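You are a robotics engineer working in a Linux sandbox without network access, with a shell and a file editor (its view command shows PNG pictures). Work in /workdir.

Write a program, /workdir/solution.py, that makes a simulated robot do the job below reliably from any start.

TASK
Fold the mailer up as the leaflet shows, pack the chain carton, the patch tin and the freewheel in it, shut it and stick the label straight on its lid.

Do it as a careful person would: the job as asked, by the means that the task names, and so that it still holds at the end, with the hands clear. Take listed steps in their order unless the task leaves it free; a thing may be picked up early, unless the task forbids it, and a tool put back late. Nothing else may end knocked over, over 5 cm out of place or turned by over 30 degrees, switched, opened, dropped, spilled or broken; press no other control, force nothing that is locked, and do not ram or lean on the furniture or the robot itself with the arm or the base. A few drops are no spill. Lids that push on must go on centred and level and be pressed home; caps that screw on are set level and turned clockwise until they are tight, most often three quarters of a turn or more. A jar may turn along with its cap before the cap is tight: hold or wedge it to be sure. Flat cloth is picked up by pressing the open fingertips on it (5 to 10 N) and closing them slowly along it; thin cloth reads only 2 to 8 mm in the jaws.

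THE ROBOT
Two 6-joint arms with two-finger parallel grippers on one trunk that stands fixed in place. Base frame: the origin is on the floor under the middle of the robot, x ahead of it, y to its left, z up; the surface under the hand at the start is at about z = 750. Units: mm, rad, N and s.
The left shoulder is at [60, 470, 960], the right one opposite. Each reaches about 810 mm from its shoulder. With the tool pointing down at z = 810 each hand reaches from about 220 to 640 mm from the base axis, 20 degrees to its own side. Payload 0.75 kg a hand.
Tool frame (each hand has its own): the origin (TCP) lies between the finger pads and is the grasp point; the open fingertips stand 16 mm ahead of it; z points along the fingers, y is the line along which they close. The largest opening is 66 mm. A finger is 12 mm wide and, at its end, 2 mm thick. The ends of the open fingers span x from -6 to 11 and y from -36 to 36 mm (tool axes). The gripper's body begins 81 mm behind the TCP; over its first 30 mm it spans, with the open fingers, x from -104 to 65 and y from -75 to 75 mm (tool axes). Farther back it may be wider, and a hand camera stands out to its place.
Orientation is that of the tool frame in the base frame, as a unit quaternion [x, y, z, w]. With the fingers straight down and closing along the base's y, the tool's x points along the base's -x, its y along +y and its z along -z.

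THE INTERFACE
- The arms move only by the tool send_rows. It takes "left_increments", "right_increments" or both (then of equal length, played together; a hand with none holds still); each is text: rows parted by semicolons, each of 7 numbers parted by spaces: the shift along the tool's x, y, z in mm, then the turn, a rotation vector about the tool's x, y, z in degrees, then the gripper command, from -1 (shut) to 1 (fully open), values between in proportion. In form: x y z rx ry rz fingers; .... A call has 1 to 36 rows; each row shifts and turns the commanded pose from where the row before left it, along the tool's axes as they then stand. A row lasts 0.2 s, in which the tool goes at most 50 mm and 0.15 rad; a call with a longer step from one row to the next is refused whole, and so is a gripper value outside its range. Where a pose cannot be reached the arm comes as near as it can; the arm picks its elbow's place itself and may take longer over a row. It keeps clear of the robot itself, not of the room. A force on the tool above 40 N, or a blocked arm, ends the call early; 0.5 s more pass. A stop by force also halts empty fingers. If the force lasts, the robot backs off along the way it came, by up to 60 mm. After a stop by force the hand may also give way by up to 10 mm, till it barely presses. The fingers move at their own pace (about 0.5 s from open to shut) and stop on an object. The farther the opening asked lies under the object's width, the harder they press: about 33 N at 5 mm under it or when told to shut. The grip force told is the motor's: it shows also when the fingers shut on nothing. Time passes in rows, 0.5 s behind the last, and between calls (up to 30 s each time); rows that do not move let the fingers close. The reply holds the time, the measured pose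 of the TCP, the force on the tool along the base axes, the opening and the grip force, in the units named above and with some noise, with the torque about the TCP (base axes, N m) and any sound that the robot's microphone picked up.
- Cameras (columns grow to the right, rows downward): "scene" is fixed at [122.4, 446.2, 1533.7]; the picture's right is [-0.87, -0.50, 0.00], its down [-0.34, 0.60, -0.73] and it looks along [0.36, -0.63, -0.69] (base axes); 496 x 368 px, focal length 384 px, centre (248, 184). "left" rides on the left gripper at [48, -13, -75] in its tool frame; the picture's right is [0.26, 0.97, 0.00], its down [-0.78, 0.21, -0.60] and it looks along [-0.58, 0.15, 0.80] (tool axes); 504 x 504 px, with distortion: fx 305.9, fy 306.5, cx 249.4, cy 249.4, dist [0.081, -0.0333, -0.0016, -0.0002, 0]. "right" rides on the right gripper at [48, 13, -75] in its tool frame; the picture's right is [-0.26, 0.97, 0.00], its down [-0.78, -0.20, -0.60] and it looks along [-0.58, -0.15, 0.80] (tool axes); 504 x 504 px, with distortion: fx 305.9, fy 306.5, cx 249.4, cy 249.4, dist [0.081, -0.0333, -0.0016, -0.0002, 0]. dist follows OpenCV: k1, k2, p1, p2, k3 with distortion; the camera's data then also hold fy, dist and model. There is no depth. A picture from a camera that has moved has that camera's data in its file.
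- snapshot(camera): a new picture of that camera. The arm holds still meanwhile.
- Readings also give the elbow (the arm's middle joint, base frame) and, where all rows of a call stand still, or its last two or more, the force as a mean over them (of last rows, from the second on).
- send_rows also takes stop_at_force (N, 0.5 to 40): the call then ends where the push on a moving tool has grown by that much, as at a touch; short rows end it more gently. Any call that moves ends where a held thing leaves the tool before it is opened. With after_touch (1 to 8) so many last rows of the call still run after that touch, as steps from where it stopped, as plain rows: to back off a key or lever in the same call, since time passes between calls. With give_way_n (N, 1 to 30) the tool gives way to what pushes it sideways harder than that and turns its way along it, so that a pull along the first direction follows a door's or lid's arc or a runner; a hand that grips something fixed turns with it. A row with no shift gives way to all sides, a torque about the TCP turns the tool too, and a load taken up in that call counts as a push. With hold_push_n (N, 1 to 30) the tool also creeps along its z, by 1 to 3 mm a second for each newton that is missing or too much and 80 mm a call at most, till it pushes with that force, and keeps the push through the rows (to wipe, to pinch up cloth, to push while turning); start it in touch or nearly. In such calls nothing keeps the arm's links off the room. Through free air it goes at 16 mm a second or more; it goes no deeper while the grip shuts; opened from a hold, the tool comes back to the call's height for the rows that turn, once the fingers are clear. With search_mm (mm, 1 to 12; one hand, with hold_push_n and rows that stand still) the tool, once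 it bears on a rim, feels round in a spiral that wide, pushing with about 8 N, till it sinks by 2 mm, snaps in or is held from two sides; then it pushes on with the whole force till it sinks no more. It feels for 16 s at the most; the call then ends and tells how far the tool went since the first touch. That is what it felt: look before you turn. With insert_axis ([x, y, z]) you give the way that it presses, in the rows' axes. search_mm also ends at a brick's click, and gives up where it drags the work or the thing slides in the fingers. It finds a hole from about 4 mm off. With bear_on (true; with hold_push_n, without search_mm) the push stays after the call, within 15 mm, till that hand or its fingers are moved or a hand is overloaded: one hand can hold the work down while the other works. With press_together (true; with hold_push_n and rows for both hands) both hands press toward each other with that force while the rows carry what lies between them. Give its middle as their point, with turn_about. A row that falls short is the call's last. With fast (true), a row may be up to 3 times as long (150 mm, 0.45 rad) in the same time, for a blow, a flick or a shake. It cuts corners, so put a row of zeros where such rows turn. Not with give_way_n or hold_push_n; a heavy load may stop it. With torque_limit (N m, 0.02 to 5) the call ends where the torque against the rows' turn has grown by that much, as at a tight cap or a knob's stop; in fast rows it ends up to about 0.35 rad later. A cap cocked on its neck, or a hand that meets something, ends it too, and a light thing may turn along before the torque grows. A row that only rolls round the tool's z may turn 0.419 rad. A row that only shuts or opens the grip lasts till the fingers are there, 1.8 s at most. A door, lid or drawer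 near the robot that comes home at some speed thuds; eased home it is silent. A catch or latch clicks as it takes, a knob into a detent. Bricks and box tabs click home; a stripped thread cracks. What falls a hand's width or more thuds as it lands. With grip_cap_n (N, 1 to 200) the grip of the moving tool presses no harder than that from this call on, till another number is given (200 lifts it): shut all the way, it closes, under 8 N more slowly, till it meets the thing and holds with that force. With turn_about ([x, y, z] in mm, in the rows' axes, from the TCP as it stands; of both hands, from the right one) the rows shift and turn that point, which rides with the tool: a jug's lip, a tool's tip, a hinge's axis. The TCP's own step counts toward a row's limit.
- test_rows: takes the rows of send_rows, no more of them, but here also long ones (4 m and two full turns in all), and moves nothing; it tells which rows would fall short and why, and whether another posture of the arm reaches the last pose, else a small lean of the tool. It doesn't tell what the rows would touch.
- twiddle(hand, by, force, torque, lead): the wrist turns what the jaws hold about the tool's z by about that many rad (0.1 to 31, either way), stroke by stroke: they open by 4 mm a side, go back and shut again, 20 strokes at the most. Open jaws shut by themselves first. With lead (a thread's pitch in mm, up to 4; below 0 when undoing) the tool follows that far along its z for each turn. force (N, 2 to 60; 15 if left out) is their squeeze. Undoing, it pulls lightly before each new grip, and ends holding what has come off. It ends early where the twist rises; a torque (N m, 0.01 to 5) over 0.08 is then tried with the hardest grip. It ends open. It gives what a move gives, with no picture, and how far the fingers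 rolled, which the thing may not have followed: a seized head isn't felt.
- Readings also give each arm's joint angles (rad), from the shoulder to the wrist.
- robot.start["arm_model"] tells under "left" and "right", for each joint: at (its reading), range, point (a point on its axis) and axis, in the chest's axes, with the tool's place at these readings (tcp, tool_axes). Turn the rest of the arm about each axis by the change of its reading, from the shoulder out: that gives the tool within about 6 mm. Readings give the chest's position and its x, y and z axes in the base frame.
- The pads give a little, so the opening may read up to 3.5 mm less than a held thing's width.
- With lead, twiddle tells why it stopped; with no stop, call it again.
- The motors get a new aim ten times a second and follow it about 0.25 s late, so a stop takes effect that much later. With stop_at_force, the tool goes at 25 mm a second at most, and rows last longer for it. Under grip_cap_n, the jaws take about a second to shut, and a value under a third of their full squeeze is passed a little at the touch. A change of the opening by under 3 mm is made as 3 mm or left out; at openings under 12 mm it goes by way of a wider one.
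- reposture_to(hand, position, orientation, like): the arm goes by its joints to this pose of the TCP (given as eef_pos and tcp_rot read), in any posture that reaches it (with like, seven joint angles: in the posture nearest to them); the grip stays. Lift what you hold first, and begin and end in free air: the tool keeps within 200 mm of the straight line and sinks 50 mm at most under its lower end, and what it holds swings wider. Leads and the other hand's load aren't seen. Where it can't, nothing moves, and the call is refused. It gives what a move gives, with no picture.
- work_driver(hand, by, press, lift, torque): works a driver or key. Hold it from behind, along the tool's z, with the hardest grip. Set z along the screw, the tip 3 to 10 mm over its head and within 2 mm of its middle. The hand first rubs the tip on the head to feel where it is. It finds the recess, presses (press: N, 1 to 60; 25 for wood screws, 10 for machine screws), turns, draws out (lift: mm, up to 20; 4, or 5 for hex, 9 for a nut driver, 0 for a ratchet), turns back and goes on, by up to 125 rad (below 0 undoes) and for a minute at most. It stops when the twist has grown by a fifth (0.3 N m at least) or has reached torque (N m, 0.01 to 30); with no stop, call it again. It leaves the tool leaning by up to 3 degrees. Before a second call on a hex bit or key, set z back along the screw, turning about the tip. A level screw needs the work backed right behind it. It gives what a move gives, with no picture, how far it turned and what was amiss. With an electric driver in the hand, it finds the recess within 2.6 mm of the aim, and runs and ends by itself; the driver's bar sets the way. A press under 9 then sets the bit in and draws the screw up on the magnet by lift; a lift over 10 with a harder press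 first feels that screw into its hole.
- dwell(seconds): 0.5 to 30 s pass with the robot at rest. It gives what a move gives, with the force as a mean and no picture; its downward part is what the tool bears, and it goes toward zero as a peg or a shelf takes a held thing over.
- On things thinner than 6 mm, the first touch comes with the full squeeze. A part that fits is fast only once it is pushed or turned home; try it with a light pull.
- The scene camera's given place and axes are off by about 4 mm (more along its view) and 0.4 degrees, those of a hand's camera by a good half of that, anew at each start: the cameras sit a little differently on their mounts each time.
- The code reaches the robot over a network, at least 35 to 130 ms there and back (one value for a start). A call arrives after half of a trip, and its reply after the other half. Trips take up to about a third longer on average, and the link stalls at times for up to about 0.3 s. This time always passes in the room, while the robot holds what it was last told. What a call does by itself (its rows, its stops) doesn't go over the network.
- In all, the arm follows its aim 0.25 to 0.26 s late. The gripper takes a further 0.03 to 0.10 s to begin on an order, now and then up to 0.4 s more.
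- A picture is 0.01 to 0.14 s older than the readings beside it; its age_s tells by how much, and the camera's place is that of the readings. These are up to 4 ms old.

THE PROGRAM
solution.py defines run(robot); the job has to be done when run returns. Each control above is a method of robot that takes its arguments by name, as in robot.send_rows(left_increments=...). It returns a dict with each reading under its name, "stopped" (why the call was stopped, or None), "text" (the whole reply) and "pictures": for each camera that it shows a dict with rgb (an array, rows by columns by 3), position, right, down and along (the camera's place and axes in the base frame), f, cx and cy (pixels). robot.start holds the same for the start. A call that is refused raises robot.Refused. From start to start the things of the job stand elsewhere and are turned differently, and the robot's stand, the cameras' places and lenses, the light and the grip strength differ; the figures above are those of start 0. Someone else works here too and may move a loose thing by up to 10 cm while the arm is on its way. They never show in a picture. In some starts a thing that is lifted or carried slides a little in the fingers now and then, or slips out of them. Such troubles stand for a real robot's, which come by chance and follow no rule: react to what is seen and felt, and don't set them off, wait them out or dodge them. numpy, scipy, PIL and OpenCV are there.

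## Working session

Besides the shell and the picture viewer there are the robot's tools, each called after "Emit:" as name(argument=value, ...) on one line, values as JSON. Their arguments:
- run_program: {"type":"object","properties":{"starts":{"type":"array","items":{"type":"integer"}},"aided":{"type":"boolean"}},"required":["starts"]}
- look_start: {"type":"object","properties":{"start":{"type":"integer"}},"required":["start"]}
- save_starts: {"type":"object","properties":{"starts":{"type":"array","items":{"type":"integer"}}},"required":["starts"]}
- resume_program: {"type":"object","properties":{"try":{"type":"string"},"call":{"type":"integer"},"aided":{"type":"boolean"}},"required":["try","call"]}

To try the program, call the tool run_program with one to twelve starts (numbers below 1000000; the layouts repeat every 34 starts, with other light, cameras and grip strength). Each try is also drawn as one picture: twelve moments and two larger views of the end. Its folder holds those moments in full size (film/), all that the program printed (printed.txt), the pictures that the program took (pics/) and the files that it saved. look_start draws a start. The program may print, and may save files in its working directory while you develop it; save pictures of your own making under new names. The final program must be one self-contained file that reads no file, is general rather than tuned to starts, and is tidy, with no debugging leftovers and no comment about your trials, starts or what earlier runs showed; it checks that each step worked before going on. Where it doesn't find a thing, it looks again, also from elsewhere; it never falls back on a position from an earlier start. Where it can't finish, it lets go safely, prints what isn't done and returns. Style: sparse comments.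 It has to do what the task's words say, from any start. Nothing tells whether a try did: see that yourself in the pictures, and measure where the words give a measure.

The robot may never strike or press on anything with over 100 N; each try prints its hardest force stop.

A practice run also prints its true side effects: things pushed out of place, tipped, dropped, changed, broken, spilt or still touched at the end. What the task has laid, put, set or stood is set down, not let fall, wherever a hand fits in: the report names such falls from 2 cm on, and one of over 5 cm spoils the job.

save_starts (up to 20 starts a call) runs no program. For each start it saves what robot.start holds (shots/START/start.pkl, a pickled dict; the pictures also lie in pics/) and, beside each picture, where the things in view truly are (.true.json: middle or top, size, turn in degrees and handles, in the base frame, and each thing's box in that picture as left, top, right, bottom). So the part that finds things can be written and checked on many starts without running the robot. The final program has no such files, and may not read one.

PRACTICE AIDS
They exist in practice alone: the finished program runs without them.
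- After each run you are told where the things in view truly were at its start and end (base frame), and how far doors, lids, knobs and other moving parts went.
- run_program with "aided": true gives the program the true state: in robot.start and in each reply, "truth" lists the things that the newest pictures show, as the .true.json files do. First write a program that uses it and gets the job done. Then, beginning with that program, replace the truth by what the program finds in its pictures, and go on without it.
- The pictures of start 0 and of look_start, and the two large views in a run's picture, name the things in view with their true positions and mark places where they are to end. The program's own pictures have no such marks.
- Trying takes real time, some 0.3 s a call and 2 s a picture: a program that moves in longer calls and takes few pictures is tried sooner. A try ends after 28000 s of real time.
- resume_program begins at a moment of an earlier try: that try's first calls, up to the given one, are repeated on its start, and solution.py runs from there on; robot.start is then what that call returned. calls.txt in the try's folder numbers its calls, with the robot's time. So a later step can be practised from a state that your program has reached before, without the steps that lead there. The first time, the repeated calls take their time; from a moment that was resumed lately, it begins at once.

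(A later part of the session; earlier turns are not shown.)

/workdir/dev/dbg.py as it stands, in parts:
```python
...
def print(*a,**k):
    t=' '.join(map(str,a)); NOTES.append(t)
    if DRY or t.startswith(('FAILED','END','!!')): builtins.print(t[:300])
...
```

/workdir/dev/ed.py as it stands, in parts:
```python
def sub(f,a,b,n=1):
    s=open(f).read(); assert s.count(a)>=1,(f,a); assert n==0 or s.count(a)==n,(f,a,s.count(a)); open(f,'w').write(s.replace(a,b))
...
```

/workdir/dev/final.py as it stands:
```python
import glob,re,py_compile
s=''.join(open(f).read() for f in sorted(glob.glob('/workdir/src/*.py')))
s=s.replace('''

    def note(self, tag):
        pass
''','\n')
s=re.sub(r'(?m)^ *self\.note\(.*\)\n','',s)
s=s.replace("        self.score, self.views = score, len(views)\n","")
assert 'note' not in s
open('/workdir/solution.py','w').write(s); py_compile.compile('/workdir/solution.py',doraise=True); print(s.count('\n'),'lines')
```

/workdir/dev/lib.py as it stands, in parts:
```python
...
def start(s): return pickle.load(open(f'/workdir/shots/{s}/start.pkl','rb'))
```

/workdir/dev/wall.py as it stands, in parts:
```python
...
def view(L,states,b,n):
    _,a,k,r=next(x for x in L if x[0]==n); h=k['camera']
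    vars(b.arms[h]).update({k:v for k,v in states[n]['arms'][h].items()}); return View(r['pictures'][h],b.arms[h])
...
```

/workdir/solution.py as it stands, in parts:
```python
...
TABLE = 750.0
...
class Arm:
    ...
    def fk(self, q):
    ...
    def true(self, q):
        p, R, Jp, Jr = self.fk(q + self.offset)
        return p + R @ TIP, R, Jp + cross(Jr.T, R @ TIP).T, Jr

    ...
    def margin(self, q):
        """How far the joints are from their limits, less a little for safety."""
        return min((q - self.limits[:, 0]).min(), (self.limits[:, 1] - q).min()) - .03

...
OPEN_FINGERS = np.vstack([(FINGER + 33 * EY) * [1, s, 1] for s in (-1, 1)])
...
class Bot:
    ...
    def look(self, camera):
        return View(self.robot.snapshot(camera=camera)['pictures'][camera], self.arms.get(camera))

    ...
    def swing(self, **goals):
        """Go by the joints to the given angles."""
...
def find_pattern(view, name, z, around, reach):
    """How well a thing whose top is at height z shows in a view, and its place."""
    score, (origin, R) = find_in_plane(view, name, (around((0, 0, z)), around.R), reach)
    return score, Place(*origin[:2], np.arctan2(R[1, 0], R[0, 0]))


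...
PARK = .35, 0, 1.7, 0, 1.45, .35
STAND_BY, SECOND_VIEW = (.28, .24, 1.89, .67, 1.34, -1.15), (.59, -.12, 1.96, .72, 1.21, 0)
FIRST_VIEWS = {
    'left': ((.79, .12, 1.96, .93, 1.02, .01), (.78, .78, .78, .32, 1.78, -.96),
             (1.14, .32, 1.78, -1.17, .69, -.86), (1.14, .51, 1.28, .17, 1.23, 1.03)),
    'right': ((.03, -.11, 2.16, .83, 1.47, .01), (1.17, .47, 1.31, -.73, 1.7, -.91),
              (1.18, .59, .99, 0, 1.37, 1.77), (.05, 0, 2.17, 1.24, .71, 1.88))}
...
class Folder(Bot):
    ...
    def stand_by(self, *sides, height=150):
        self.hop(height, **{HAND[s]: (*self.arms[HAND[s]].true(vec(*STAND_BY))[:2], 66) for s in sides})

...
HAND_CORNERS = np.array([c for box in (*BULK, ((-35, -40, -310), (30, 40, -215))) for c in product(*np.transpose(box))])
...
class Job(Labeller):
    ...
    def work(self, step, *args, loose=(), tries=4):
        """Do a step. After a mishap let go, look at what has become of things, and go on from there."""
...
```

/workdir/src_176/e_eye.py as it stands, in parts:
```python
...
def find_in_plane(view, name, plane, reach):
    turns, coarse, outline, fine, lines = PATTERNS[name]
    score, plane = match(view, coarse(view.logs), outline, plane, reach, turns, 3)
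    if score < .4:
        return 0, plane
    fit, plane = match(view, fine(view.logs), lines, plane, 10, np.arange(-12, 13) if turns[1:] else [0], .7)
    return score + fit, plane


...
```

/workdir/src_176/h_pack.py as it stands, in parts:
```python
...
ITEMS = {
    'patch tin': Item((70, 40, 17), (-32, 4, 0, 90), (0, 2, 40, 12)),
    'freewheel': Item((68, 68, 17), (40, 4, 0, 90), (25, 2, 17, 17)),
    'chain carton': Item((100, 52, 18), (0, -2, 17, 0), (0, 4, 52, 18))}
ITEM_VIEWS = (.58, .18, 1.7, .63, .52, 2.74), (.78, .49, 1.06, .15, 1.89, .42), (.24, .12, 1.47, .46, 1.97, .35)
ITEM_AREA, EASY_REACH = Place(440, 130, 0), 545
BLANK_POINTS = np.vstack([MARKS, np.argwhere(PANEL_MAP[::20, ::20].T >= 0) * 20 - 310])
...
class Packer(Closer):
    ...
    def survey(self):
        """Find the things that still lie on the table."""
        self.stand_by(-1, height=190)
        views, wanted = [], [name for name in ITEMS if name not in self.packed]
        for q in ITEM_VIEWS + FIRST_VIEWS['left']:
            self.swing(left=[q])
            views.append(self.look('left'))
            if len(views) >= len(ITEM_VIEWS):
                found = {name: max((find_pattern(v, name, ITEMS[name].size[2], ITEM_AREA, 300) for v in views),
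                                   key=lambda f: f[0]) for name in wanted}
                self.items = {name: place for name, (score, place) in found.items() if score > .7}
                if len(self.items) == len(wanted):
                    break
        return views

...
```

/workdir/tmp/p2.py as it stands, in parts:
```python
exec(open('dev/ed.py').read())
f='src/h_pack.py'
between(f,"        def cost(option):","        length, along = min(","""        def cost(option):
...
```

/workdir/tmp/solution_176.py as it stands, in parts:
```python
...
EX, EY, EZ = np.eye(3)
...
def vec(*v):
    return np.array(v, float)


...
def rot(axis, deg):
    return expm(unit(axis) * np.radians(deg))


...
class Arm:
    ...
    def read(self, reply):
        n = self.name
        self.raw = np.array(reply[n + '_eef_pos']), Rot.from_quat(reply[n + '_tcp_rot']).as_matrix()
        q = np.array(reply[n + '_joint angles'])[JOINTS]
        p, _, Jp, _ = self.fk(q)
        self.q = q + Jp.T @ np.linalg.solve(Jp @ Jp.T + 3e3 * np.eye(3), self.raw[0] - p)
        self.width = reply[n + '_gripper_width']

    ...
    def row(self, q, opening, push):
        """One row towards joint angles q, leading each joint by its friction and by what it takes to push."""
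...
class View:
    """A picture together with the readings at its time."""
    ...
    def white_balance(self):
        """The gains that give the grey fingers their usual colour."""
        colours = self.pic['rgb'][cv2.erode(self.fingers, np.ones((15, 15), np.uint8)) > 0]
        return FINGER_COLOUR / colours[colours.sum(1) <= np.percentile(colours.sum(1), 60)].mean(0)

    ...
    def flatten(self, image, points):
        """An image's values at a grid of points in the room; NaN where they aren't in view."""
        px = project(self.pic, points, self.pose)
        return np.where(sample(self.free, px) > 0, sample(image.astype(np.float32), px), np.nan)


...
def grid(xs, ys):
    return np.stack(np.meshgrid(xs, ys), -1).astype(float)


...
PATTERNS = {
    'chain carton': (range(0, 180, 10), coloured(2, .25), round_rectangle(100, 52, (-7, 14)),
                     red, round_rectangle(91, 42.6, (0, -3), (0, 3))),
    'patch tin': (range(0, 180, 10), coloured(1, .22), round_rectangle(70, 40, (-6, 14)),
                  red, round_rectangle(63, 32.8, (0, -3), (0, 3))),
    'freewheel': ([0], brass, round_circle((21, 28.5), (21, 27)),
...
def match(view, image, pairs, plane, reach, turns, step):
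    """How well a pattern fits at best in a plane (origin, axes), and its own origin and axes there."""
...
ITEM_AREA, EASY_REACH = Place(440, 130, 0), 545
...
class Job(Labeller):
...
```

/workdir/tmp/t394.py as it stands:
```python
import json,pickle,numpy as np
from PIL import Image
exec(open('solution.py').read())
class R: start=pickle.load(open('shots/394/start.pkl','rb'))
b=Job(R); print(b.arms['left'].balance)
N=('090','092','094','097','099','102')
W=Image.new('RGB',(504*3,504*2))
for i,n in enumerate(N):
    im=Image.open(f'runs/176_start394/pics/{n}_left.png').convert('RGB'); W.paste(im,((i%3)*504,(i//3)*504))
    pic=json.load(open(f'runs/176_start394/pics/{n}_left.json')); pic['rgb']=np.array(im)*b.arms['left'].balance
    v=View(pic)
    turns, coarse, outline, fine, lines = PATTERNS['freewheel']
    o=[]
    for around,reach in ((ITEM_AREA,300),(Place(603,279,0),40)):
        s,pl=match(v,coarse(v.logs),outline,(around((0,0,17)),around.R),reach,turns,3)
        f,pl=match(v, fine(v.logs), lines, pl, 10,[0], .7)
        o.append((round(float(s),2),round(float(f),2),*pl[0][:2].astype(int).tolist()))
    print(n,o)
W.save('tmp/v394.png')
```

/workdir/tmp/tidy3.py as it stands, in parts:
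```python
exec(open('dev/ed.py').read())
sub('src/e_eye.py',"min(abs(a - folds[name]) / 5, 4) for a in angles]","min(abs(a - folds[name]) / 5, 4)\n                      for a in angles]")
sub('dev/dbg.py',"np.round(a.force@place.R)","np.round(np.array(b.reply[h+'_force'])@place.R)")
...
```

```bash
cd /workdir && cat src/i_label.py | sed -n 1,90p; ls shots | tr '\n' ' '
```

```text
FEEDER, LID = 75, 63.5
HAND_CORNERS = np.array([c for box in (*BULK, ((-35, -40, -310), (30, 40, -215))) for c in product(*np.transpose(box))])
LABEL_VIEWS = (.22, -.39, 2.1, -.27, .7, 2.87), (.79, -.07, 1.43, .26, 1.9, 1.43)
# A pinch on the label's free end: the fingertips' place on the label, and the fingers' angle to its length
Pinch = namedtuple('Pinch', 'along across slant', defaults=(-33, 0, 0))


def label_goal(box):
    return Place(*box((20, 1, 0))[:2], box.xyt[2] + np.pi / 2)


def label_grip(place, pinch, pitch, x, z):
    return place((pinch.along + x, pinch.across, z)), place.R @ rot(EY, pitch) @ rot(EZ, pinch.slant) @ frame(EX, EZ)


def peeling(place, pinch, pitch):
    """Steep fingers start deep, so as not to shove the label, and lift its end before they shut, clear of the glue."""
    steep = np.interp(pitch, (37, 61), (0, 1))
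    steps = (6 * steep, 2 - 4 * steep), (2.5 * steep, 2 + 5.5 * steep), (4, 21), (18, 45), (30, 85)
    way = [label_grip(place, pinch, pitch, x, FEEDER + z) for x, z in steps]
    return [(way[0][0] - 40 * way[0][1][:, 2], way[0][1])] + way


def showing(goal, pinch, pitch):
    return [label_grip(goal, pinch, pitch, 0, z) for z in (150, 165)]


def laying(goal, pinch, pitch):
    """The label's far end touches first and the hand comes down round it. The last two poses draw the fingers out."""
    r = 42.5 - pinch.along
    arc = (pitch + 5, 0), (30, 1), (18, 2), (4, 1)
    way = [(r - (r - slack) * cosd(a), (r - slack) * sind(a)) for a, slack in arc]
    out = [(-55 - pinch.along, 6), (-58 - pinch.along, 36)]
    return [label_grip(goal, pinch, pitch, x, LID + z) for x, z in [(0, 86.5), *way, *out]]


class Labeller(Packer):
    def __init__(self, robot):
        super().__init__(robot)
        self.wall = self.label_home = self.label_pinch = self.label_way = None
        self.label_laid = False

    def find_label(self):
        """The label's place on the feeder; its x axis points away from the free end."""
        views, found = [], []
        for q in LABEL_VIEWS:
            self.swing(right=[q])
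            views.append(self.look('right'))
            found.append(find_pattern(views[-1], 'label', FEEDER, Place(450, -470, 0), 240))
            score, place = max(found, key=lambda f: f[0])
            if score > 1.6:
                break
        if score < 1.2:
            raise Failed('the label is not to be seen')
        self.label_home = place
        self.wall = table_end(views[:1], np.arange(220, 600, 3), np.arange(-380, -820, -3))
        return place

    def awkwardness(self, way):
        """How badly a way suits the right arm: its wrist should be bent, not upside down, and off the wall."""
        room = min((p + HAND_CORNERS @ R.T)[:, 1].min() for p, R in way) - self.wall
        if min(room, *(gap(p, R, TRUNK_EDGE) for p, R in way)) < 10:
            return np.inf
        arm = self.arms['right']
        q = [arm.posture(*way[0])]
        for pose in way[1:] if q[0] is not None else ():
            x, miss = arm.ik(*pose, q[-1])
            q += [x] * bool(miss < 1 and arm.margin(x) > 0)
        if len(q) < len(way):
            return np.inf
        q = np.array(q)
        strain = np.r_[.45 - q[:, 4].min(), 4 * (q[:, 1].max() - 1.08),
                       np.abs(q[:, [3, 5]]).max(0) - (2.3, 2.8), np.ptp(q, axis=0).max() - .8]
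        return 100 * np.maximum(strain, 0).sum() + 2 * max(30 - room, 0)

    def best_pitch(self, way, place, pinch, liked=35):
        return min((self.awkwardness(way(place, pinch, a)) + abs(a - liked), a) for a in range(25, 62, 3))

    def best_pinch(self, place, box):
        """The awkwardness of the best pinch for bringing the label to the box, that pinch, and the pitch to peel at."""
        options = []
        for pinch in (Pinch(slant=a) for a in range(-50, 51, 10)):
            cost, pitch = self.best_pitch(peeling, place, pinch)
            if cost < np.inf:
                likely = [Pinch(slant=pinch.slant + error) for error in (-5, 5)]
                cost += sum(min(self.best_pitch(laying, label_goal(box), x)[0], 300) for x in likely)
            options.append((cost + abs(pinch.slant - 10) / 3, pinch, pitch))
        self.note('grip %s' % (min(options),))
0 1 10 11 12 13 14 15 16 17 18 19 2 20 21 22 23 24 25 26 27 28 29 3 30 31 32 33 365 369 394 4 5 6 7 8 9 
```

```bash
cd /workdir && cat > tmp/fw_cmp.py <<'EOF'
import json,pickle,glob,sys,numpy as np
from PIL import Image
exec(open('tmp/solution_176.py').read())
class R: start=pickle.load(open('shots/394/start.pkl','rb'))
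b=Job(R)
mask=View(R.start['pictures']['left'],b.arms['left']).fingers
def load(f,bal=1):
    pic=json.load(open(f[:-4]+'.json')); pic['rgb']=np.array(Image.open(f).convert('RGB'))*bal
    v=View(pic); v.fingers=mask; return v
def matches(view, image, pairs, plane, reach, turns, step, count):
    k, m = int(reach / step), int(np.linalg.norm(pairs, axis=2).max() / step) + 1
    axis, size, (origin, R) = np.arange(-k - m, k + m + 1) * step, 2 * k + 1, plane
    flat = view.flatten(image, origin + grid(axis, axis) @ R[:, :2].T)
    found=[]
    for turn in turns:
        score = np.zeros((size, size), np.float32)
        for (i, j), (a, b) in np.round(pairs @ rot(EZ, turn)[:2, :2].T / step).astype(int) + m:
            score += np.nan_to_num(np.clip(flat[j:j + size, i:i + size] - flat[b:b + size, a:a + size], -1, 1))
        smooth = cv2.GaussianBlur(score, (0, 0), 1)
        peaks = np.argwhere(smooth == cv2.dilate(smooth, np.ones((9, 9))))
        for j, i in peaks[np.argsort(-smooth[tuple(peaks.T)])[:count]]:
            found.append((score[j, i] / len(pairs), (origin + R @ vec(i - k, j - k, 0) * step, R @ rot(EZ, turn))))
    return sorted(found, key=lambda f: -f[0])[:count]
turns, coarse, outline, fine, lines = PATTERNS['freewheel']
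out=[]
for d in sorted(glob.glob('runs/17[26]_start*')):
    fs=sorted(glob.glob(d+'/pics/*_left.png'))
    bal=load(fs[0]).white_balance()
    n=0
    for f in fs:
        j=json.load(open(f[:-4]+'.json'))
        if j['position'][2]<1030 or j['position'][1]<60: continue
        n+=1
        if n>22: break
        v=load(f,bal); c=coarse(v.logs); fi=fine(v.logs); row=[]
        for step,count in ((3,1),(2,1),(1.5,1),(3,6),(2,6)):
            r=[]
            for s,pl in matches(v,c,outline,(ITEM_AREA((0,0,17)),ITEM_AREA.R),300,turns,step,count):
                ff,pl=match(v,fi,lines,pl,10,[0],.7); r.append((s+ff,s,ff,*pl[0][:2]))
            row.append(max(r))
        out.append((f,np.array(row)))
    print(d,n,flush=True)
pickle.dump(out,open('tmp/fw_cmp.pkl','wb'))
EOF
time timeout 500 python tmp/fw_cmp.py | tr '\n' ' '
```

```text
runs/172_start365 13 runs/172_start366 12 runs/172_start367 10 runs/172_start368 12 runs/172_start369 23 runs/172_start370 11 runs/172_start371 11 runs/172_start372 10 runs/172_start373 16 runs/172_start374 17 runs/172_start375 11 runs/172_start376 12 runs/176_start387 12 runs/176_start388 13 runs/176_start389 11 runs/176_start390 16 runs/176_start391 12 runs/176_start392 12 runs/176_start393 17 runs/176_start394 23 runs/176_start395 14 runs/176_start396 12 runs/176_start397 14 runs/176_start398 12 
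real	0m46.976s
user	0m45.946s
sys	0m1.326s
```

```bash
cd /workdir && cmp solution.py tmp/solution_176.py && echo same && cat > tmp/fw_an.py <<'EOF'
import pickle,numpy as np
out=pickle.load(open('tmp/fw_cmp.pkl','rb'))
A=np.array([r for f,r in out]); names=['3/1','2/1','1.5/1','3/6','2/6']
print(A.shape)
best=A[:,:,0].max(1); true=best>1.05
print('true',true.sum())
bi=A[:,:,0].argmax(1); P=A[np.arange(len(A)),bi,3:]
for k,n in enumerate(names):
    near=np.linalg.norm(A[:,k,3:]-P,axis=1)<8
    acc=(A[:,k,1]>=.4)&(A[:,k,0]>.7)
    print(n,'hit',(true&near&acc).sum(),'wrong place',(true&~near&acc).sum(),'miss',(true&~acc).sum(),'accepted when weak',(~true&acc).sum(),
      'coarse true pct',np.percentile(A[true&near,k,1],[0,5,50]).round(2),'fine',np.percentile(A[true&near,k,2],[0,5,50]).round(2),
      'weak: total max',np.sort(A[~true,k,0])[-5:].round(2),'fine',np.sort(A[~true,k,2])[-5:].round(2))
for (f,r),t in zip(out,true):
    if r[:,0].max()>.62 and (r[:,0].min()<1.05 or r[:,1].min()<.4): print(f[5:],' | '.join('%.2f+%.2f %d %d'%tuple(x[1:]) for x in r))
EOF
python tmp/fw_an.py
```

```text
same
(324, 5, 5)
true 157
3/1 hit 147 wrong place 0 miss 10 accepted when weak 7 coarse true pct [0.46 0.56 0.85] fine [0.51 0.64 0.93] weak: total max [0.86 0.88 0.99 0.99 1.  ] fine [0.4  0.42 0.5  0.52 0.55]
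2/1 hit 155 wrong place 0 miss 2 accepted when weak 10 coarse true pct [0.35 0.6  0.9 ] fine [0.52 0.64 0.92] weak: total max [0.86 0.99 1.   1.   1.02] fine [0.42 0.5  0.52 0.53 0.55]
1.5/1 hit 157 wrong place 0 miss 0 accepted when weak 12 coarse true pct [0.5  0.61 0.92] fine [0.51 0.64 0.92] weak: total max [1.   1.   1.01 1.02 1.04] fine [0.5  0.52 0.53 0.54 0.55]
3/6 hit 156 wrong place 0 miss 1 accepted when weak 9 coarse true pct [0.43 0.55 0.84] fine [0.51 0.64 0.92] weak: total max [0.94 0.99 0.99 0.99 1.  ] fine [0.5  0.52 0.53 0.54 0.55]
2/6 hit 156 wrong place 0 miss 1 accepted when weak 11 coarse true pct [0.35 0.6  0.9 ] fine [0.52 0.64 0.92] weak: total max [0.99 1.   1.   1.02 1.02] fine [0.55 0.58 0.6  0.61 0.62]
172_start369/pics/000_left.png 0.50+0.50 265 160 | 0.50+0.50 265 160 | 0.50+0.50 265 160 | 0.50+0.50 265 160 | 0.50+0.50 265 160
172_start369/pics/066_left.png 0.33+0.34 453 184 | 0.36+0.34 453 184 | 0.36+0.34 453 184 | 0.33+0.34 453 184 | 0.36+0.34 453 184
172_start369/pics/071_left.png 0.31+0.10 380 347 | 0.28+0.10 380 347 | 0.31+0.10 380 347 | 0.31+0.10 380 347 | 0.26+0.60 456 161
172_start369/pics/085_left.png 0.34+0.34 452 184 | 0.36+0.34 452 184 | 0.33+0.34 452 184 | 0.34+0.34 452 184 | 0.36+0.34 452 184
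172_start369/pics/089_left.png 0.32+0.10 381 347 | 0.28+0.10 380 348 | 0.31+0.10 381 347 | 0.32+0.10 381 347 | 0.31+0.58 456 161
172_start369/pics/115_left.png 0.33+0.35 453 184 | 0.36+0.35 453 184 | 0.40+0.35 453 184 | 0.33+0.35 453 184 | 0.36+0.35 453 184
172_start369/pics/119_left.png 0.31+0.11 381 347 | 0.28+0.10 381 347 | 0.30+0.11 381 347 | 0.31+0.11 381 347 | 0.25+0.62 457 161
172_start369/pics/132_left.png 0.34+0.35 452 184 | 0.37+0.35 452 184 | 0.40+0.35 452 184 | 0.34+0.35 452 184 | 0.37+0.35 452 184
172_start369/pics/136_left.png 0.31+0.10 381 347 | 0.29+0.09 201 349 | 0.30+0.09 202 349 | 0.31+0.10 381 347 | 0.25+0.61 456 161
172_start369/pics/161_left.png 0.35+0.33 453 184 | 0.35+0.33 453 184 | 0.39+0.35 452 184 | 0.35+0.33 453 184 | 0.35+0.33 453 184
172_start371/pics/015_left.png 0.24+0.09 566 32 | 0.35+0.31 488 39 | 0.36+0.31 488 39 | 0.24+0.10 434 25 | 0.35+0.31 488 39
172_start371/pics/079_left.png 0.40+0.07 556 235 | 0.49+0.53 621 259 | 0.49+0.53 621 259 | 0.41+0.53 621 259 | 0.49+0.53 621 259
172_start371/pics/383_left.png 0.39+0.07 556 235 | 0.48+0.54 620 260 | 0.52+0.54 620 259 | 0.46+0.54 620 259 | 0.48+0.54 620 260
172_start373/pics/327_left.png 0.44+0.42 278 228 | 0.44+0.42 278 228 | 0.44+0.42 278 228 | 0.44+0.42 278 228 | 0.44+0.42 278 228
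172_start374/pics/015_left.png 0.27+0.09 509 28 | 0.35+0.67 541 -35 | 0.51+0.67 541 -35 | 0.43+0.67 541 -35 | 0.35+0.67 541 -35
172_start374/pics/033_left.png 0.34+0.16 188 -45 | 0.61+0.78 528 -34 | 0.79+0.78 528 -35 | 0.62+0.78 528 -35 | 0.61+0.78 528 -34
172_start374/pics/036_left.png 0.44+0.55 506 -51 | 0.45+0.55 506 -51 | 0.49+0.55 506 -50 | 0.44+0.55 506 -51 | 0.45+0.55 506 -51
172_start374/pics/065_left.png 0.33+0.16 187 -45 | 0.63+0.78 528 -34 | 0.80+0.78 528 -35 | 0.56+0.78 528 -35 | 0.63+0.78 528 -34
172_start374/pics/067_left.png 0.38+0.12 536 172 | 0.42+0.14 632 224 | 0.47+0.54 505 -50 | 0.45+0.54 505 -50 | 0.48+0.54 505 -50
172_start374/pics/082_left.png 0.41+0.13 536 172 | 0.73+0.71 396 151 | 0.74+0.72 395 151 | 0.71+0.72 395 151 | 0.73+0.71 396 151
172_start374/pics/084_left.png 0.36+0.14 271 228 | 0.42+0.13 272 227 | 0.65+0.62 420 129 | 0.36+0.14 271 228 | 0.56+0.61 420 129
172_start376/pics/015_left.png 0.47+0.37 549 95 | 0.45+0.37 549 95 | 0.45+0.37 549 95 | 0.47+0.37 549 95 | 0.45+0.37 549 95
172_start376/pics/038_left.png 0.49+0.38 575 79 | 0.48+0.38 574 79 | 0.48+0.38 575 79 | 0.49+0.38 575 79 | 0.48+0.38 574 79
176_start387/pics/015_left.png 0.46+0.52 572 52 | 0.47+0.52 572 52 | 0.48+0.52 572 52 | 0.46+0.52 572 52 | 0.47+0.52 572 52
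176_start391/pics/000_left.png 0.54+0.51 255 175 | 0.50+0.53 256 175 | 0.50+0.51 255 175 | 0.54+0.51 255 175 | 0.50+0.53 256 175
176_start394/pics/094_left.png 0.47+0.13 549 324 | 0.78+0.84 602 288 | 0.79+0.84 602 288 | 0.73+0.84 602 288 | 0.78+0.84 602 288
176_start394/pics/113_left.png 0.47+0.12 558 325 | 0.77+0.84 601 288 | 0.78+0.83 601 288 | 0.72+0.83 601 288 | 0.77+0.84 601 288
176_start394/pics/142_left.png 0.47+0.13 558 326 | 0.78+0.84 602 288 | 0.79+0.84 602 288 | 0.73+0.84 602 288 | 0.78+0.84 602 288
176_start394/pics/159_left.png 0.47+0.12 549 324 | 0.77+0.83 602 288 | 0.77+0.83 602 288 | 0.73+0.83 602 288 | 0.77+0.83 602 288
176_start395/pics/077_left.png 0.28+0.11 377 328 | 0.32+0.11 378 329 | 0.33+0.30 426 303 | 0.33+0.29 426 302 | 0.33+0.30 426 303
176_start397/pics/033_left.png 0.42+0.40 298 241 | 0.44+0.40 298 240 | 0.42+0.40 298 241 | 0.42+0.40 298 241 | 0.44+0.40 298 240
176_start397/pics/067_left.png 0.40+0.39 588 267 | 0.41+0.39 588 266 | 0.41+0.39 588 267 | 0.40+0.39 588 267 | 0.41+0.39 588 266
176_start397/pics/092_left.png 0.29+0.11 284 310 | 0.37+0.34 588 266 | 0.36+0.34 588 267 | 0.34+0.34 588 267 | 0.37+0.34 588 266
176_start397/pics/390_left.png 0.29+0.11 275 310 | 0.41+0.38 588 266 | 0.40+0.38 588 267 | 0.38+0.38 588 267 | 0.41+0.38 588 266
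176_start398/pics/083_left.png 0.38+0.39 690 280 | 0.38+0.39 690 280 | 0.40+0.39 690 279 | 0.38+0.39 690 280 | 0.38+0.39 690 280
176_start398/pics/361_left.png 0.35+0.35 690 279 | 0.38+0.35 690 280 | 0.39+0.35 690 279 | 0.35+0.35 690 279 | 0.38+0.35 690 280
```

```bash
cd /workdir && cat > tmp/e177.py <<'EOF'
exec(open('dev/ed.py').read())
sub('src/e_eye.py',"outline, plane, reach, turns, 3)","outline, plane, reach, turns, 3 if turns[1:] else 1.5)")
sub('src/h_pack.py',"ITEM_AREA, EASY_REACH =","SPARE_VIEWS = (.16, .13, 1.55, .61, 1.79, .29), (.59, .15, 1.47, .32, .83, 2.13), (.35, .18, 1.46, .65, 1.72, .26)\nITEM_AREA, EASY_REACH =")
sub('src/h_pack.py',"for q in ITEM_VIEWS + FIRST_VIEWS['left']:","for q in ITEM_VIEWS + SPARE_VIEWS + FIRST_VIEWS['left']:")
EOF
python tmp/e177.py && python dev/final.py && python dev/unused.py; awk 'length>120' solution.py; diff tmp/solution_176.py solution.py
cat > tmp/t_spare.py <<'EOF'
import pickle,numpy as np
exec(open('solution.py').read())
class R: start=pickle.load(open('shots/394/start.pkl','rb'))
b=Job(R); arm=b.arms['left']
Q=[STAND_BY,*ITEM_VIEWS,*SPARE_VIEWS,*FIRST_VIEWS['left']]
for q0,q1 in list(zip(Q,Q[1:]))+[(q,PARK) for q in SPARE_VIEWS]+[(q,STAND_BY) for q in SPARE_VIEWS]:
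    pts=np.vstack([arm.fk(q)[0]+np.vstack([HAND_CORNERS,OPEN_FINGERS])@arm.fk(q)[1].T for q in np.linspace(q0,q1,30)])
    print(q0,'->',q1,'lowest %d  x %d..%d y %d..%d margin %.2f'%(pts[:,2].min()-TABLE,pts[:,0].min(),pts[:,0].max(),pts[:,1].min(),pts[:,1].max(),arm.margin(np.array(q1))))
EOF
python tmp/t_spare.py; python tmp/t394.py | head -0; cat dev/mk.py; cat dev/e48.py
```

```text
2236 lines
clash set() dups ['__init__'] ['Failed', 'OutOfReach', 'Arm', 'Place', 'View', 'Bot', 'Edges', 'Folder', 'Closer', 'Packer', 'Labeller', 'Job']
global dups []
774c774
<     score, plane = match(view, coarse(view.logs), outline, plane, reach, turns, 3)
---
>     score, plane = match(view, coarse(view.logs), outline, plane, reach, turns, 3 if turns[1:] else 1.5)
1527a1528
> SPARE_VIEWS = (.16, .13, 1.55, .61, 1.79, .29), (.59, .15, 1.47, .32, .83, 2.13), (.35, .18, 1.46, .65, 1.72, .26)
1561c1562
<         for q in ITEM_VIEWS + FIRST_VIEWS['left']:
---
>         for q in ITEM_VIEWS + SPARE_VIEWS + FIRST_VIEWS['left']:
(0.28, 0.24, 1.89, 0.67, 1.34, -1.15) -> (0.58, 0.18, 1.7, 0.63, 0.52, 2.74) lowest 153  x 298..540 y 98..455 margin 0.28
(0.58, 0.18, 1.7, 0.63, 0.52, 2.74) -> (0.78, 0.49, 1.06, 0.15, 1.89, 0.42) lowest 240  x 298..523 y 52..359 margin 0.28
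(0.78, 0.49, 1.06, 0.15, 1.89, 0.42) -> (0.24, 0.12, 1.47, 0.46, 1.97, 0.35) lowest 261  x 309..540 y 52..449 margin 0.20
(0.24, 0.12, 1.47, 0.46, 1.97, 0.35) -> (0.16, 0.13, 1.55, 0.61, 1.79, 0.29) lowest 294  x 330..547 y 269..497 margin 0.38
(0.16, 0.13, 1.55, 0.61, 1.79, 0.29) -> (0.59, 0.15, 1.47, 0.32, 0.83, 2.13) lowest 285  x 313..549 y 124..497 margin 0.89
(0.59, 0.15, 1.47, 0.32, 0.83, 2.13) -> (0.35, 0.18, 1.46, 0.65, 1.72, 0.26) lowest 290  x 313..545 y 124..423 margin 0.45
(0.35, 0.18, 1.46, 0.65, 1.72, 0.26) -> (0.79, 0.12, 1.96, 0.93, 1.02, 0.01) lowest 189  x 209..539 y 64..423 margin 1.07
(0.79, 0.12, 1.96, 0.93, 1.02, 0.01) -> (0.78, 0.78, 0.78, 0.32, 1.78, -0.96) lowest 186  x 209..534 y -48..323 margin 0.39
(0.78, 0.78, 0.78, 0.32, 1.78, -0.96) -> (1.14, 0.32, 1.78, -1.17, 0.69, -0.86) lowest 163  x 121..534 y -53..172 margin 0.87
(1.14, 0.32, 1.78, -1.17, 0.69, -0.86) -> (1.14, 0.51, 1.28, 0.17, 1.23, 1.03) lowest 159  x 120..398 y -72..172 margin 0.68
(0.16, 0.13, 1.55, 0.61, 1.79, 0.29) -> (0.35, 0, 1.7, 0, 1.45, 0.35) lowest 269  x 330..547 y 271..497 margin 0.72
(0.59, 0.15, 1.47, 0.32, 0.83, 2.13) -> (0.35, 0, 1.7, 0, 1.45, 0.35) lowest 271  x 313..528 y 124..423 margin 0.72
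(0.35, 0.18, 1.46, 0.65, 1.72, 0.26) -> (0.35, 0, 1.7, 0, 1.45, 0.35) lowest 270  x 330..539 y 199..423 margin 0.72
(0.16, 0.13, 1.55, 0.61, 1.79, 0.29) -> (0.28, 0.24, 1.89, 0.67, 1.34, -1.15) lowest 153  x 316..547 y 213..497 margin 0.83
(0.59, 0.15, 1.47, 0.32, 0.83, 2.13) -> (0.28, 0.24, 1.89, 0.67, 1.34, -1.15) lowest 153  x 313..548 y 124..455 margin 0.83
(0.35, 0.18, 1.46, 0.65, 1.72, 0.26) -> (0.28, 0.24, 1.89, 0.67, 1.34, -1.15) lowest 153  x 316..544 y 199..455 margin 0.83
import sys,glob,pickle,base64,py_compile,zlib
# mk.py exp.py [run call]
s=''.join(open(f).read() for f in sorted(glob.glob('/workdir/src/*.py')))+open('/workdir/dev/dbg.py').read()
if len(sys.argv)>2:
    run=glob.glob('/workdir/runs/'+(sys.argv[2] if '_' in sys.argv[2] else '%03d_*'%int(sys.argv[2])))[0]; n=int(sys.argv[3])
    st,states=pickle.load(open(run+'/states.pkl','rb'))
    R=dict(states[n],n=n,start=st)
    s=s.replace('RESUME=None','import zlib\nRESUME=pickle.loads(zlib.decompress(base64.b64decode(%r)))'%base64.b64encode(zlib.compress(pickle.dumps(R))))
    print(run.split('/')[-1],n)
s+=open(sys.argv[1]).read()
open('/workdir/solution.py','w').write(s); py_compile.compile('/workdir/solution.py',doraise=True)
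QUIET=()
@guarded
def run(b,robot,V):
    b.fold()
    b.fill()
    b.close()
    b.label()Exception ignored on flushing sys.stdout:
BrokenPipeError: [Errno 32] Broken pipe
```

```bash
cd /workdir && cat > tmp/e177b.py <<'EOF'
exec(open('dev/ed.py').read())
sub('src/h_pack.py',"SPARE_VIEWS = (.16, .13, 1.55, .61, 1.79, .29), (.59,","SPARE_VIEWS = (.59,")
EOF
python tmp/e177b.py && python dev/final.py && cp solution.py tmp/solution_178.py && cat > dev/e60.py <<'EOF'
QUIET=()
@guarded
def run(b,robot,V):
    b.work(b.lay_out, tries=2)
    b.stand_by(-1, height=190)
    for q in ITEM_VIEWS + SPARE_VIEWS + FIRST_VIEWS['left'][:1]:
        b.swing(left=[q])
        v=b.look('left')
        print(q,[(n[:5],round(float(s),2),p.xyt[:2].round().tolist()) for n in ITEMS for s,p in [find_pattern(v,n,ITEMS[n].size[2],ITEM_AREA,300)]])
EOF
python dev/mk.py dev/e60.py
```

```text
2236 lines
```

Emit:
run_program(starts=[394], aided=true)

```text
start 394: the program ran to its end; ended at 289 s after 131 calls; force stops 0; side effects: none; picture: runs/178_start394/film.png
truly, at the start (base frame, mm): mailer middle [296.0, -173.0, 751.0], turned -96.0 degrees; chain carton middle [317.0, 125.0, 759.0], turned 59.0 degrees; mailer inside top [300.0, -174.0, 753.0], turned -96.0 degrees; patch tin middle [429.0, 145.0, 758.0], turned 95.0 degrees; freewheel middle [351.0, 249.0, 758.0], turned -139.0 degrees; label middle [453.0, -518.0, 825.0], turned -126.0 degrees; mailer left inner wall middle [318.0, 19.0, 751.0], turned to 0.0 degrees (shut 90.0, open 0.0); mailer left wall top middle [314.0, -15.0, 751.0], turned to 0.0 degrees (shut 90.0, open 0.0); mailer left outer wall middle [310.0, -49.0, 751.0], turned to -0.0 degrees (shut 90.0, open 0.0); mailer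 right lid wing middle [458.0, -298.0, 751.0], turned to 0.0 degrees (shut 90.0, open 0.0); mailer left front ear middle [223.0, -50.0, 751.0], turned to -0.0 degrees (shut 90.0, open 0.0); mailer right back ear middle [370.0, -297.0, 751.0], turned to 0.0 degrees (shut 90.0, open 0.0); label feeder middle [486.0, -541.0, 787.0], turned -126.0 degrees; mailer left back ear middle [395.0, -69.0, 751.0], turned to 0.0 degrees (shut 90.0, open 0.0); mailer right inner wall middle [275.0, -366.0, 751.0], turned to 0.0 degrees (shut 90.0, open 0.0); mailer right wall top middle [279.0, -332.0, 751.0], turned to 0.0 degrees (shut 90.0, open 0.0)
truly, at the end (base frame, mm): mailer middle [346.0, -33.0, 751.0], turned -89.0 degrees; chain carton middle [489.0, 288.0, 759.0], turned -1.0 degrees; mailer inside top [350.0, -33.0, 753.0], turned -89.0 degrees; patch tin middle [381.0, 297.0, 758.0], turned 179.0 degrees; freewheel middle [604.0, 279.0, 758.0], turned -130.0 degrees; label middle [453.0, -518.0, 825.0], turned -126.0 degrees; mailer left front ear middle [258.0, 81.0, 752.0], turned to 0.0 degrees (shut 90.0, open 0.0); mailer left outer wall middle [345.0, 92.0, 752.0], turned to 0.0 degrees (shut 90.0, open 0.0); mailer left wall top middle [344.0, 127.0, 752.0], turned to -0.0 degrees (shut 90.0, open 0.0); mailer left inner wall middle [344.0, 161.0, 752.0], turned to 0.0 degrees (shut 90.0, open 0.0); mailer front wall middle [259.0, -34.0, 752.0], turned to 0.1 degrees (shut 90.0, open 0.0); mailer left back ear middle [432.0, 83.0, 752.0], turned to 0.0 degrees (shut 90.0, open 0.0); mailer right inner wall middle [348.0, -227.0, 752.0], turned to -0.0 degrees (shut 90.0, open 0.0); mailer back wall middle [434.0, -32.0, 751.0], turned to 0.0 degrees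 (shut 90.0, open 0.0); mailer right front ear middle [261.0, -149.0, 752.0], turned to 0.1 degrees (shut 90.0, open 0.0); mailer right wall top middle [348.0, -193.0, 752.0], turned to 0.0 degrees (shut 90.0, open 0.0)
truly, parts that move: mailer left inner wall turns from 90 (shut) to 0 (open) degrees: 0 at the start, 0 to 0.1 on the way, 0 at the end; mailer left wall top turns from 90 (shut) to 0 (open) degrees: 0 at the start, 0 to 0 on the way, -0 at the end; mailer left outer wall turns from 90 (shut) to 0 (open) degrees: -0 at the start, -0 to -0 on the way, 0 at the end; mailer right lid wing turns from 90 (shut) to 0 (open) degrees: 0 at the start, 0 to 0.1 on the way, 0.1 at the end; mailer left front ear turns from 90 (shut) to 0 (open) degrees: -0 at the start, -0 to -0 on the way, 0 at the end; mailer right back ear turns from 90 (shut) to 0 (open) degrees: 0 at the start, -0.1 to 0 on the way, -0 at the end; mailer left back ear turns from 90 (shut) to 0 (open) degrees: 0 at the start, 0 to 0 on the way, 0 at the end; mailer right inner wall turns from 90 (shut) to 0 (open) degrees: 0 at the start, 0 to 0 on the way, -0 at the end
END 131 289.2 [346 -33 751 y-89 t0]
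```

```bash
cd /workdir && tail -12 runs/178_start394/printed.txt | cut -c1-220; grep -c '!!' runs/178_start394/printed.txt; python dev/final.py && python dev/unused.py; awk 'length>120' solution.py; cmp solution.py tmp/solution_178.py && rm -rf src_178 && cp -r src src_178 && echo final
```

```text
END 131 289.2 [346 -33 751 y-89 t0] 
0
2236 lines
clash set() dups ['__init__'] ['Failed', 'OutOfReach', 'Arm', 'Place', 'View', 'Bot', 'Edges', 'Folder', 'Closer', 'Packer', 'Labeller', 'Job']
global dups []
final
```

```bash
cd /workdir && ls runs/178_start394; for f in runs/178_start394/*.txt; do echo "== $f"; [ "$(basename $f)" != calls.txt ] && tail -9 $f | cut -c1-220; done; tail -12 runs/178_start394/calls.txt
```

```text
calls.txt
film
film.png
log.pkl
notes.txt
pics
printed.txt
solution.py
states.pkl
== runs/178_start394/calls.txt
== runs/178_start394/notes.txt
91 drawn l [-382.4   46.3  254. ] e[-0.  -0.7 -0.9] F[ 1  1 -3] w66 [346 -33 751 y-89 t0]  
cal [2.  5.3 0. ]
(0.58, 0.18, 1.7, 0.63, 0.52, 2.74) [('patch', 0.0, [383.0, 307.0]), ('freew', 0.0, [372.0, 314.0]), ('chain', 0.0, [140.0, -170.0])]
(0.78, 0.49, 1.06, 0.15, 1.89, 0.42) [('patch', 1.27, [381.0, 302.0]), ('freew', 0.0, [323.0, 312.0]), ('chain', 0.0, [140.0, -170.0])]
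(0.24, 0.12, 1.47, 0.46, 1.97, 0.35) [('patch', 1.28, [381.0, 302.0]), ('freew', 1.62, [604.0, 285.0]), ('chain', 1.35, [489.0, 293.0])]
(0.59, 0.15, 1.47, 0.32, 0.83, 2.13) [('patch', 1.23, [381.0, 302.0]), ('freew', 1.66, [603.0, 285.0]), ('chain', 1.35, [489.0, 293.0])]
(0.35, 0.18, 1.46, 0.65, 1.72, 0.26) [('patch', 0.0, [380.0, 301.0]), ('freew', 1.19, [603.0, 284.0]), ('chain', 0.0, [491.0, 286.0])]
(0.79, 0.12, 1.96, 0.93, 1.02, 0.01) [('patch', 0.0, [140.0, -170.0]), ('freew', 0.0, [203.0, 84.0]), ('chain', 0.0, [140.0, -170.0])]
END 131 289.2 [346 -33 751 y-89 t0] 
== runs/178_start394/printed.txt
END 131 289.2 [346 -33 751 y-89 t0] 
120 271.4 s send_rows
121 271.5 s snapshot
122 277.1 s send_rows
123 277.1 s snapshot
124 279.1 s send_rows
125 279.2 s snapshot
126 283.1 s send_rows
127 283.1 s snapshot
128 287.0 s send_rows
129 287.1 s snapshot
130 289.2 s send_rows
131 289.3 s snapshot
```

Emit:
run_program(starts=[399,400,401,402,403,404,405,406,407,408,409,410])

```text
start 399: the program ran to its end; ended at 1476 s after 536 calls; force stops 0; side effects: none; picture: runs/179_start399/film.png
truly, at the start (base frame, mm): mailer middle [354.0, -143.0, 751.0], turned -83.0 degrees; chain carton middle [615.0, 101.0, 759.0], turned -46.0 degrees; mailer inside top [358.0, -143.0, 753.0], turned -83.0 degrees; patch tin middle [384.0, 142.0, 758.0], turned -111.0 degrees; freewheel middle [258.0, 150.0, 758.0], turned -17.0 degrees; label middle [488.0, -413.0, 825.0], turned -84.0 degrees; mailer right wall top middle [372.0, -302.0, 751.0], turned to 0.0 degrees (shut 90.0, open 0.0); mailer right outer wall middle [368.0, -267.0, 751.0], turned to -0.0 degrees (shut 90.0, open 0.0); mailer right inner wall middle [376.0, -336.0, 751.0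], turned to 0.0 degrees (shut 90.0, open 0.0); mailer right back ear middle [453.0, -247.0, 751.0], turned to 0.0 degrees (shut 90.0, open 0.0); mailer right front ear middle [281.0, -267.0, 751.0], turned to -0.0 degrees (shut 90.0, open 0.0); label feeder middle [528.0, -409.0, 787.0], turned -84.0 degrees; mailer back wall middle [441.0, -133.0, 751.0], turned to -0.0 degrees (shut 90.0, open 0.0); mailer right lid wing middle [539.0, -228.0, 751.0], turned to 0.0 degrees (shut 90.0, open 0.0); mailer front wall middle [267.0, -153.0, 751.0], turned to 0.0 degrees (shut 90.0, open 0.0); mailer left inner wall middle [331.0, 50.0, 751.0], turned to 0.0 degrees (shut 90.0, open 0.0)
truly, at the end (base frame, mm): mailer middle [390.0, -25.0, 751.0], turned -90.0 degrees; label middle [393.0, -42.0, 814.0], turned -89.0 degrees; mailer right wall top middle [390.0, -115.0, 815.0], turned to 83.5 degrees (shut 90.0, open 0.0); mailer right outer wall middle [390.0, -118.0, 783.0], turned to 89.6 degrees (shut 90.0, open 0.0); mailer right inner wall middle [390.0, -111.0, 784.0], turned to 95.8 degrees (shut 90.0, open 0.0); mailer right lid wing middle [391.0, -107.0, 789.0], turned to 89.0 degrees (shut 90.0, open 0.0); mailer left wall top middle [390.0, 66.0, 815.0], turned to 82.6 degrees (shut 90.0, open 0.0); mailer left outer wall middle [390.0, 69.0, 783.0], turned to 89.6 degrees (shut 90.0, open 0.0); mailer left inner wall middle [390.0, 62.0, 784.0], turned to 96.7 degrees (shut 90.0, open 0.0); mailer lid middle [391.0, -25.0, 812.0], turned to 91.5 degrees (shut 90.0, open 0.0); label feeder middle [528.0, -409.0, 787.0], turned -84.0 degrees; mailer front wall middle [333.0, -25.0, 783.0], turned to 89.4 degrees (shut 90.0, open 0.0); mailer tuck flap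 middle [336.0, -25.0, 782.0], turned to 88.1 degrees (shut 90.0, open 0.0); mailer back wall middle [446.0, -25.0, 783.0], turned to 90.9 degrees (shut 90.0, open 0.0); mailer leaflet middle [781.0, -186.0, 883.0], turned -88.0 degrees
truly, parts that move: mailer right wall top turns from 90 (shut) to 0 (open) degrees: 0 at the start, 0 to 98.3 on the way, 83.5 at the end; mailer right outer wall turns from 90 (shut) to 0 (open) degrees: -0 at the start, -0 to 91.1 on the way, 89.6 at the end; mailer right inner wall turns from 90 (shut) to 0 (open) degrees: 0 at the start, 0 to 108.3 on the way, 95.8 at the end; mailer right back ear turns from 90 (shut) to 0 (open) degrees: 0 at the start, -0.1 to 172 on the way, 89.5 at the end; mailer right front ear turns from 90 (shut) to 0 (open) degrees: -0 at the start, -52.5 to 152.3 on the way, 89.5 at the end; mailer back wall turns from 90 (shut) to 0 (open) degrees: -0 at the start, -0.1 to 91.2 on the way, 90.9 at the end; mailer right lid wing turns from 90 (shut) to 0 (open) degrees: 0 at the start, -5.2 to 101 on the way, 89 at the end; mailer front wall turns from 90 (shut) to 0 (open) degrees: 0 at the start, 0 to 153.2 on the way, 89.4 at the end
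Trying again: the freewheel is no longer where it was.
The mailer is folded, packed, shut and labelled.

start 400: the program ran to its end; ended at 1425 s after 519 calls; force stops 0; side effects: none; picture: runs/179_start400/film.png
truly, at the start (base frame, mm): mailer middle [243.0, -110.0, 751.0], turned -75.0 degrees; chain carton middle [473.0, 103.0, 759.0], turned -89.0 degrees; mailer inside top [247.0, -109.0, 753.0], turned -75.0 degrees; patch tin middle [556.0, 261.0, 758.0], turned 48.0 degrees; freewheel middle [275.0, 197.0, 758.0], turned -154.0 degrees; label middle [509.0, -356.0, 825.0], turned -112.0 degrees; mailer left lid wing middle [386.0, 36.0, 751.0], turned to 0.0 degrees (shut 90.0, open 0.0); mailer left back ear middle [298.0, 23.0, 751.0], turned to 0.0 degrees (shut 90.0, open 0.0); mailer left inner wall middle [194.0, 78.0, 751.0], turned to 0.0 degrees (shut 90.0, open 0.0); mailer left outer wall middle [211.0, 11.0, 751.0], turned to -0.0 degrees (shut 90.0, open 0.0); mailer lid middle [412.0, -66.0, 751.0], turned to -0.0 degrees (shut 90.0, open 0.0); mailer back wall middle [328.0, -88.0, 751.0], turned to -0.0 degrees (shut 90.0, open 0.0); mailer right back ear middle [356.0, -199.0, 751.0], turned to 0.0 degrees (shut 90.0, open 0.0); mailer right outer wall middle [275.0, -231.0, 751.0], turned to -0.0 degrees (shut 90.0, open 0.0); mailer tuck flap middle [492.0, -45.0, 751.0], turned to -0.0 degrees (shut 90.0, open 0.0); mailer right wall top middle [283.0, -265.0, 751.0], turned to 0.0 degrees (shut 90.0, open 0.0)
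truly, at the end (base frame, mm): mailer middle [381.0, -28.0, 751.0], turned -89.0 degrees; label middle [386.0, -49.0, 814.0], turned -88.0 degrees; mailer right wall top middle [383.0, -118.0, 815.0], turned to 87.2 degrees (shut 90.0, open 0.0); mailer right outer wall middle [383.0, -121.0, 783.0], turned to 89.6 degrees (shut 90.0, open 0.0); mailer right lid wing middle [384.0, -110.0, 789.0], turned to 89.0 degrees (shut 90.0, open 0.0); mailer right inner wall middle [383.0, -114.0, 784.0], turned to 92.2 degrees (shut 90.0, open 0.0); mailer left wall top middle [379.0, 62.0, 814.0], turned to 91.9 degrees (shut 90.0, open 0.0); mailer left outer wall middle [379.0, 66.0, 783.0], turned to 89.6 degrees (shut 90.0, open 0.0); mailer left inner wall middle [379.0, 58.0, 783.0], turned to 87.5 degrees (shut 90.0, open 0.0); mailer left lid wing middle [380.0, 52.0, 789.0], turned to 95.4 degrees (shut 90.0, open 0.0); mailer lid middle [381.0, -28.0, 812.0], turned to 91.5 degrees (shut 90.0, open 0.0); label feeder middle [547.0, -371.0, 787.0], turned -113.0 degrees; mailer front wall middle [324.0, -29.0, 783.0], turned to 89.4 degrees (shut 90.0, open 0.0); mailer tuck flap middle [327.0, -29.0, 782.0], turned to 88.1 degrees (shut 90.0, open 0.0); mailer back wall middle [437.0, -27.0, 783.0], turned to 90.9 degrees (shut 90.0, open 0.0); mailer leaflet middle [745.0, -113.0, 883.0], turned -90.0 degrees
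truly, parts that move: mailer left lid wing turns from 90 (shut) to 0 (open) degrees: 0 at the start, -0.5 to 160.7 on the way, 95.4 at the end; mailer left back ear turns from 90 (shut) to 0 (open) degrees: 0 at the start, -0.1 to 172 on the way, 89.6 at the end; mailer left inner wall turns from 90 (shut) to 0 (open) degrees: 0 at the start, 0 to 110.8 on the way, 87.5 at the end; mailer left outer wall turns from 90 (shut) to 0 (open) degrees: -0 at the start, -0 to 90.4 on the way, 89.6 at the end; mailer lid turns from 90 (shut) to 0 (open) degrees: -0 at the start, -59.1 to 91.5 on the way, 91.5 at the end; mailer back wall turns from 90 (shut) to 0 (open) degrees: -0 at the start, -0 to 92.5 on the way, 90.9 at the end; mailer right back ear turns from 90 (shut) to 0 (open) degrees: 0 at the start, -0.1 to 172 on the way, 89.5 at the end; mailer right outer wall turns from 90 (shut) to 0 (open) degrees: -0 at the start, -0.1 to 91 on the way, 89.6 at the end
Trying again: the freewheel is no longer where it was.
The mailer is folded, packed, shut and labelled.

start 401: the program ran to its end; ended at 1400 s after 511 calls; force stops 0; side effects: none; picture: runs/179_start401/film.png
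truly, at the start (base frame, mm): mailer middle [277.0, -207.0, 751.0], turned -64.0 degrees; chain carton middle [364.0, 179.0, 759.0], turned -116.0 degrees; mailer inside top [280.0, -206.0, 753.0], turned -64.0 degrees; patch tin middle [609.0, 38.0, 758.0], turned -112.0 degrees; freewheel middle [225.0, 251.0, 758.0], turned -160.0 degrees; label middle [454.0, -467.0, 825.0], turned -64.0 degrees; mailer left lid wing middle [386.0, -35.0, 751.0], turned to 0.0 degrees (shut 90.0, open 0.0); mailer left back ear middle [303.0, -66.0, 751.0], turned to 0.0 degrees (shut 90.0, open 0.0); mailer right back ear middle [405.0, -272.0, 751.0], turned to 0.0 degrees (shut 90.0, open 0.0); mailer right outer wall middle [332.0, -319.0, 751.0], turned to -0.0 degrees (shut 90.0, open 0.0); mailer right wall top middle [348.0, -351.0, 751.0], turned to 0.0 degrees (shut 90.0, open 0.0); mailer right lid wing middle [480.0, -224.0, 751.0], turned to 0.0 degrees (shut 90.0, open 0.0); mailer back wall middle [356.0, -168.0, 751.0], turned to -0.0 degrees (shut 90.0, open 0.0); mailer right inner wall middle [363.0, -381.0, 751.0], turned to 0.0 degrees (shut 90.0, open 0.0); mailer left inner wall middle [190.0, -34.0, 751.0], turned to 0.0 degrees (shut 90.0, open 0.0); mailer left wall top middle [206.0, -64.0, 751.0], turned to 0.0 degrees (shut 90.0, open 0.0)
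truly, at the end (base frame, mm): label middle [387.0, -48.0, 814.0], turned -90.0 degrees; mailer right wall top middle [383.0, -121.0, 815.0], turned to 89.0 degrees (shut 90.0, open 0.0); mailer right outer wall middle [383.0, -124.0, 783.0], turned to 89.6 degrees (shut 90.0, open 0.0); mailer right lid wing middle [384.0, -113.0, 789.0], turned to 89.0 degrees (shut 90.0, open 0.0); mailer right inner wall middle [383.0, -117.0, 784.0], turned to 90.4 degrees (shut 90.0, open 0.0); mailer left wall top middle [384.0, 59.0, 815.0], turned to 84.3 degrees (shut 90.0, open 0.0); mailer left outer wall middle [384.0, 63.0, 783.0], turned to 89.6 degrees (shut 90.0, open 0.0); mailer left inner wall middle [384.0, 56.0, 784.0], turned to 95.0 degrees (shut 90.0, open 0.0); mailer lid middle [384.0, -31.0, 812.0], turned to 91.5 degrees (shut 90.0, open 0.0); label feeder middle [490.0, -449.0, 787.0], turned -64.0 degrees; mailer front wall middle [327.0, -31.0, 783.0], turned to 89.4 degrees (shut 90.0, open 0.0); mailer tuck flap middle [330.0, -31.0, 782.0], turned to 88.1 degrees (shut 90.0, open 0.0); mailer back wall middle [440.0, -31.0, 783.0], turned to 90.9 degrees (shut 90.0, open 0.0); mailer leaflet middle [733.0, -255.0, 883.0], turned -91.0 degrees
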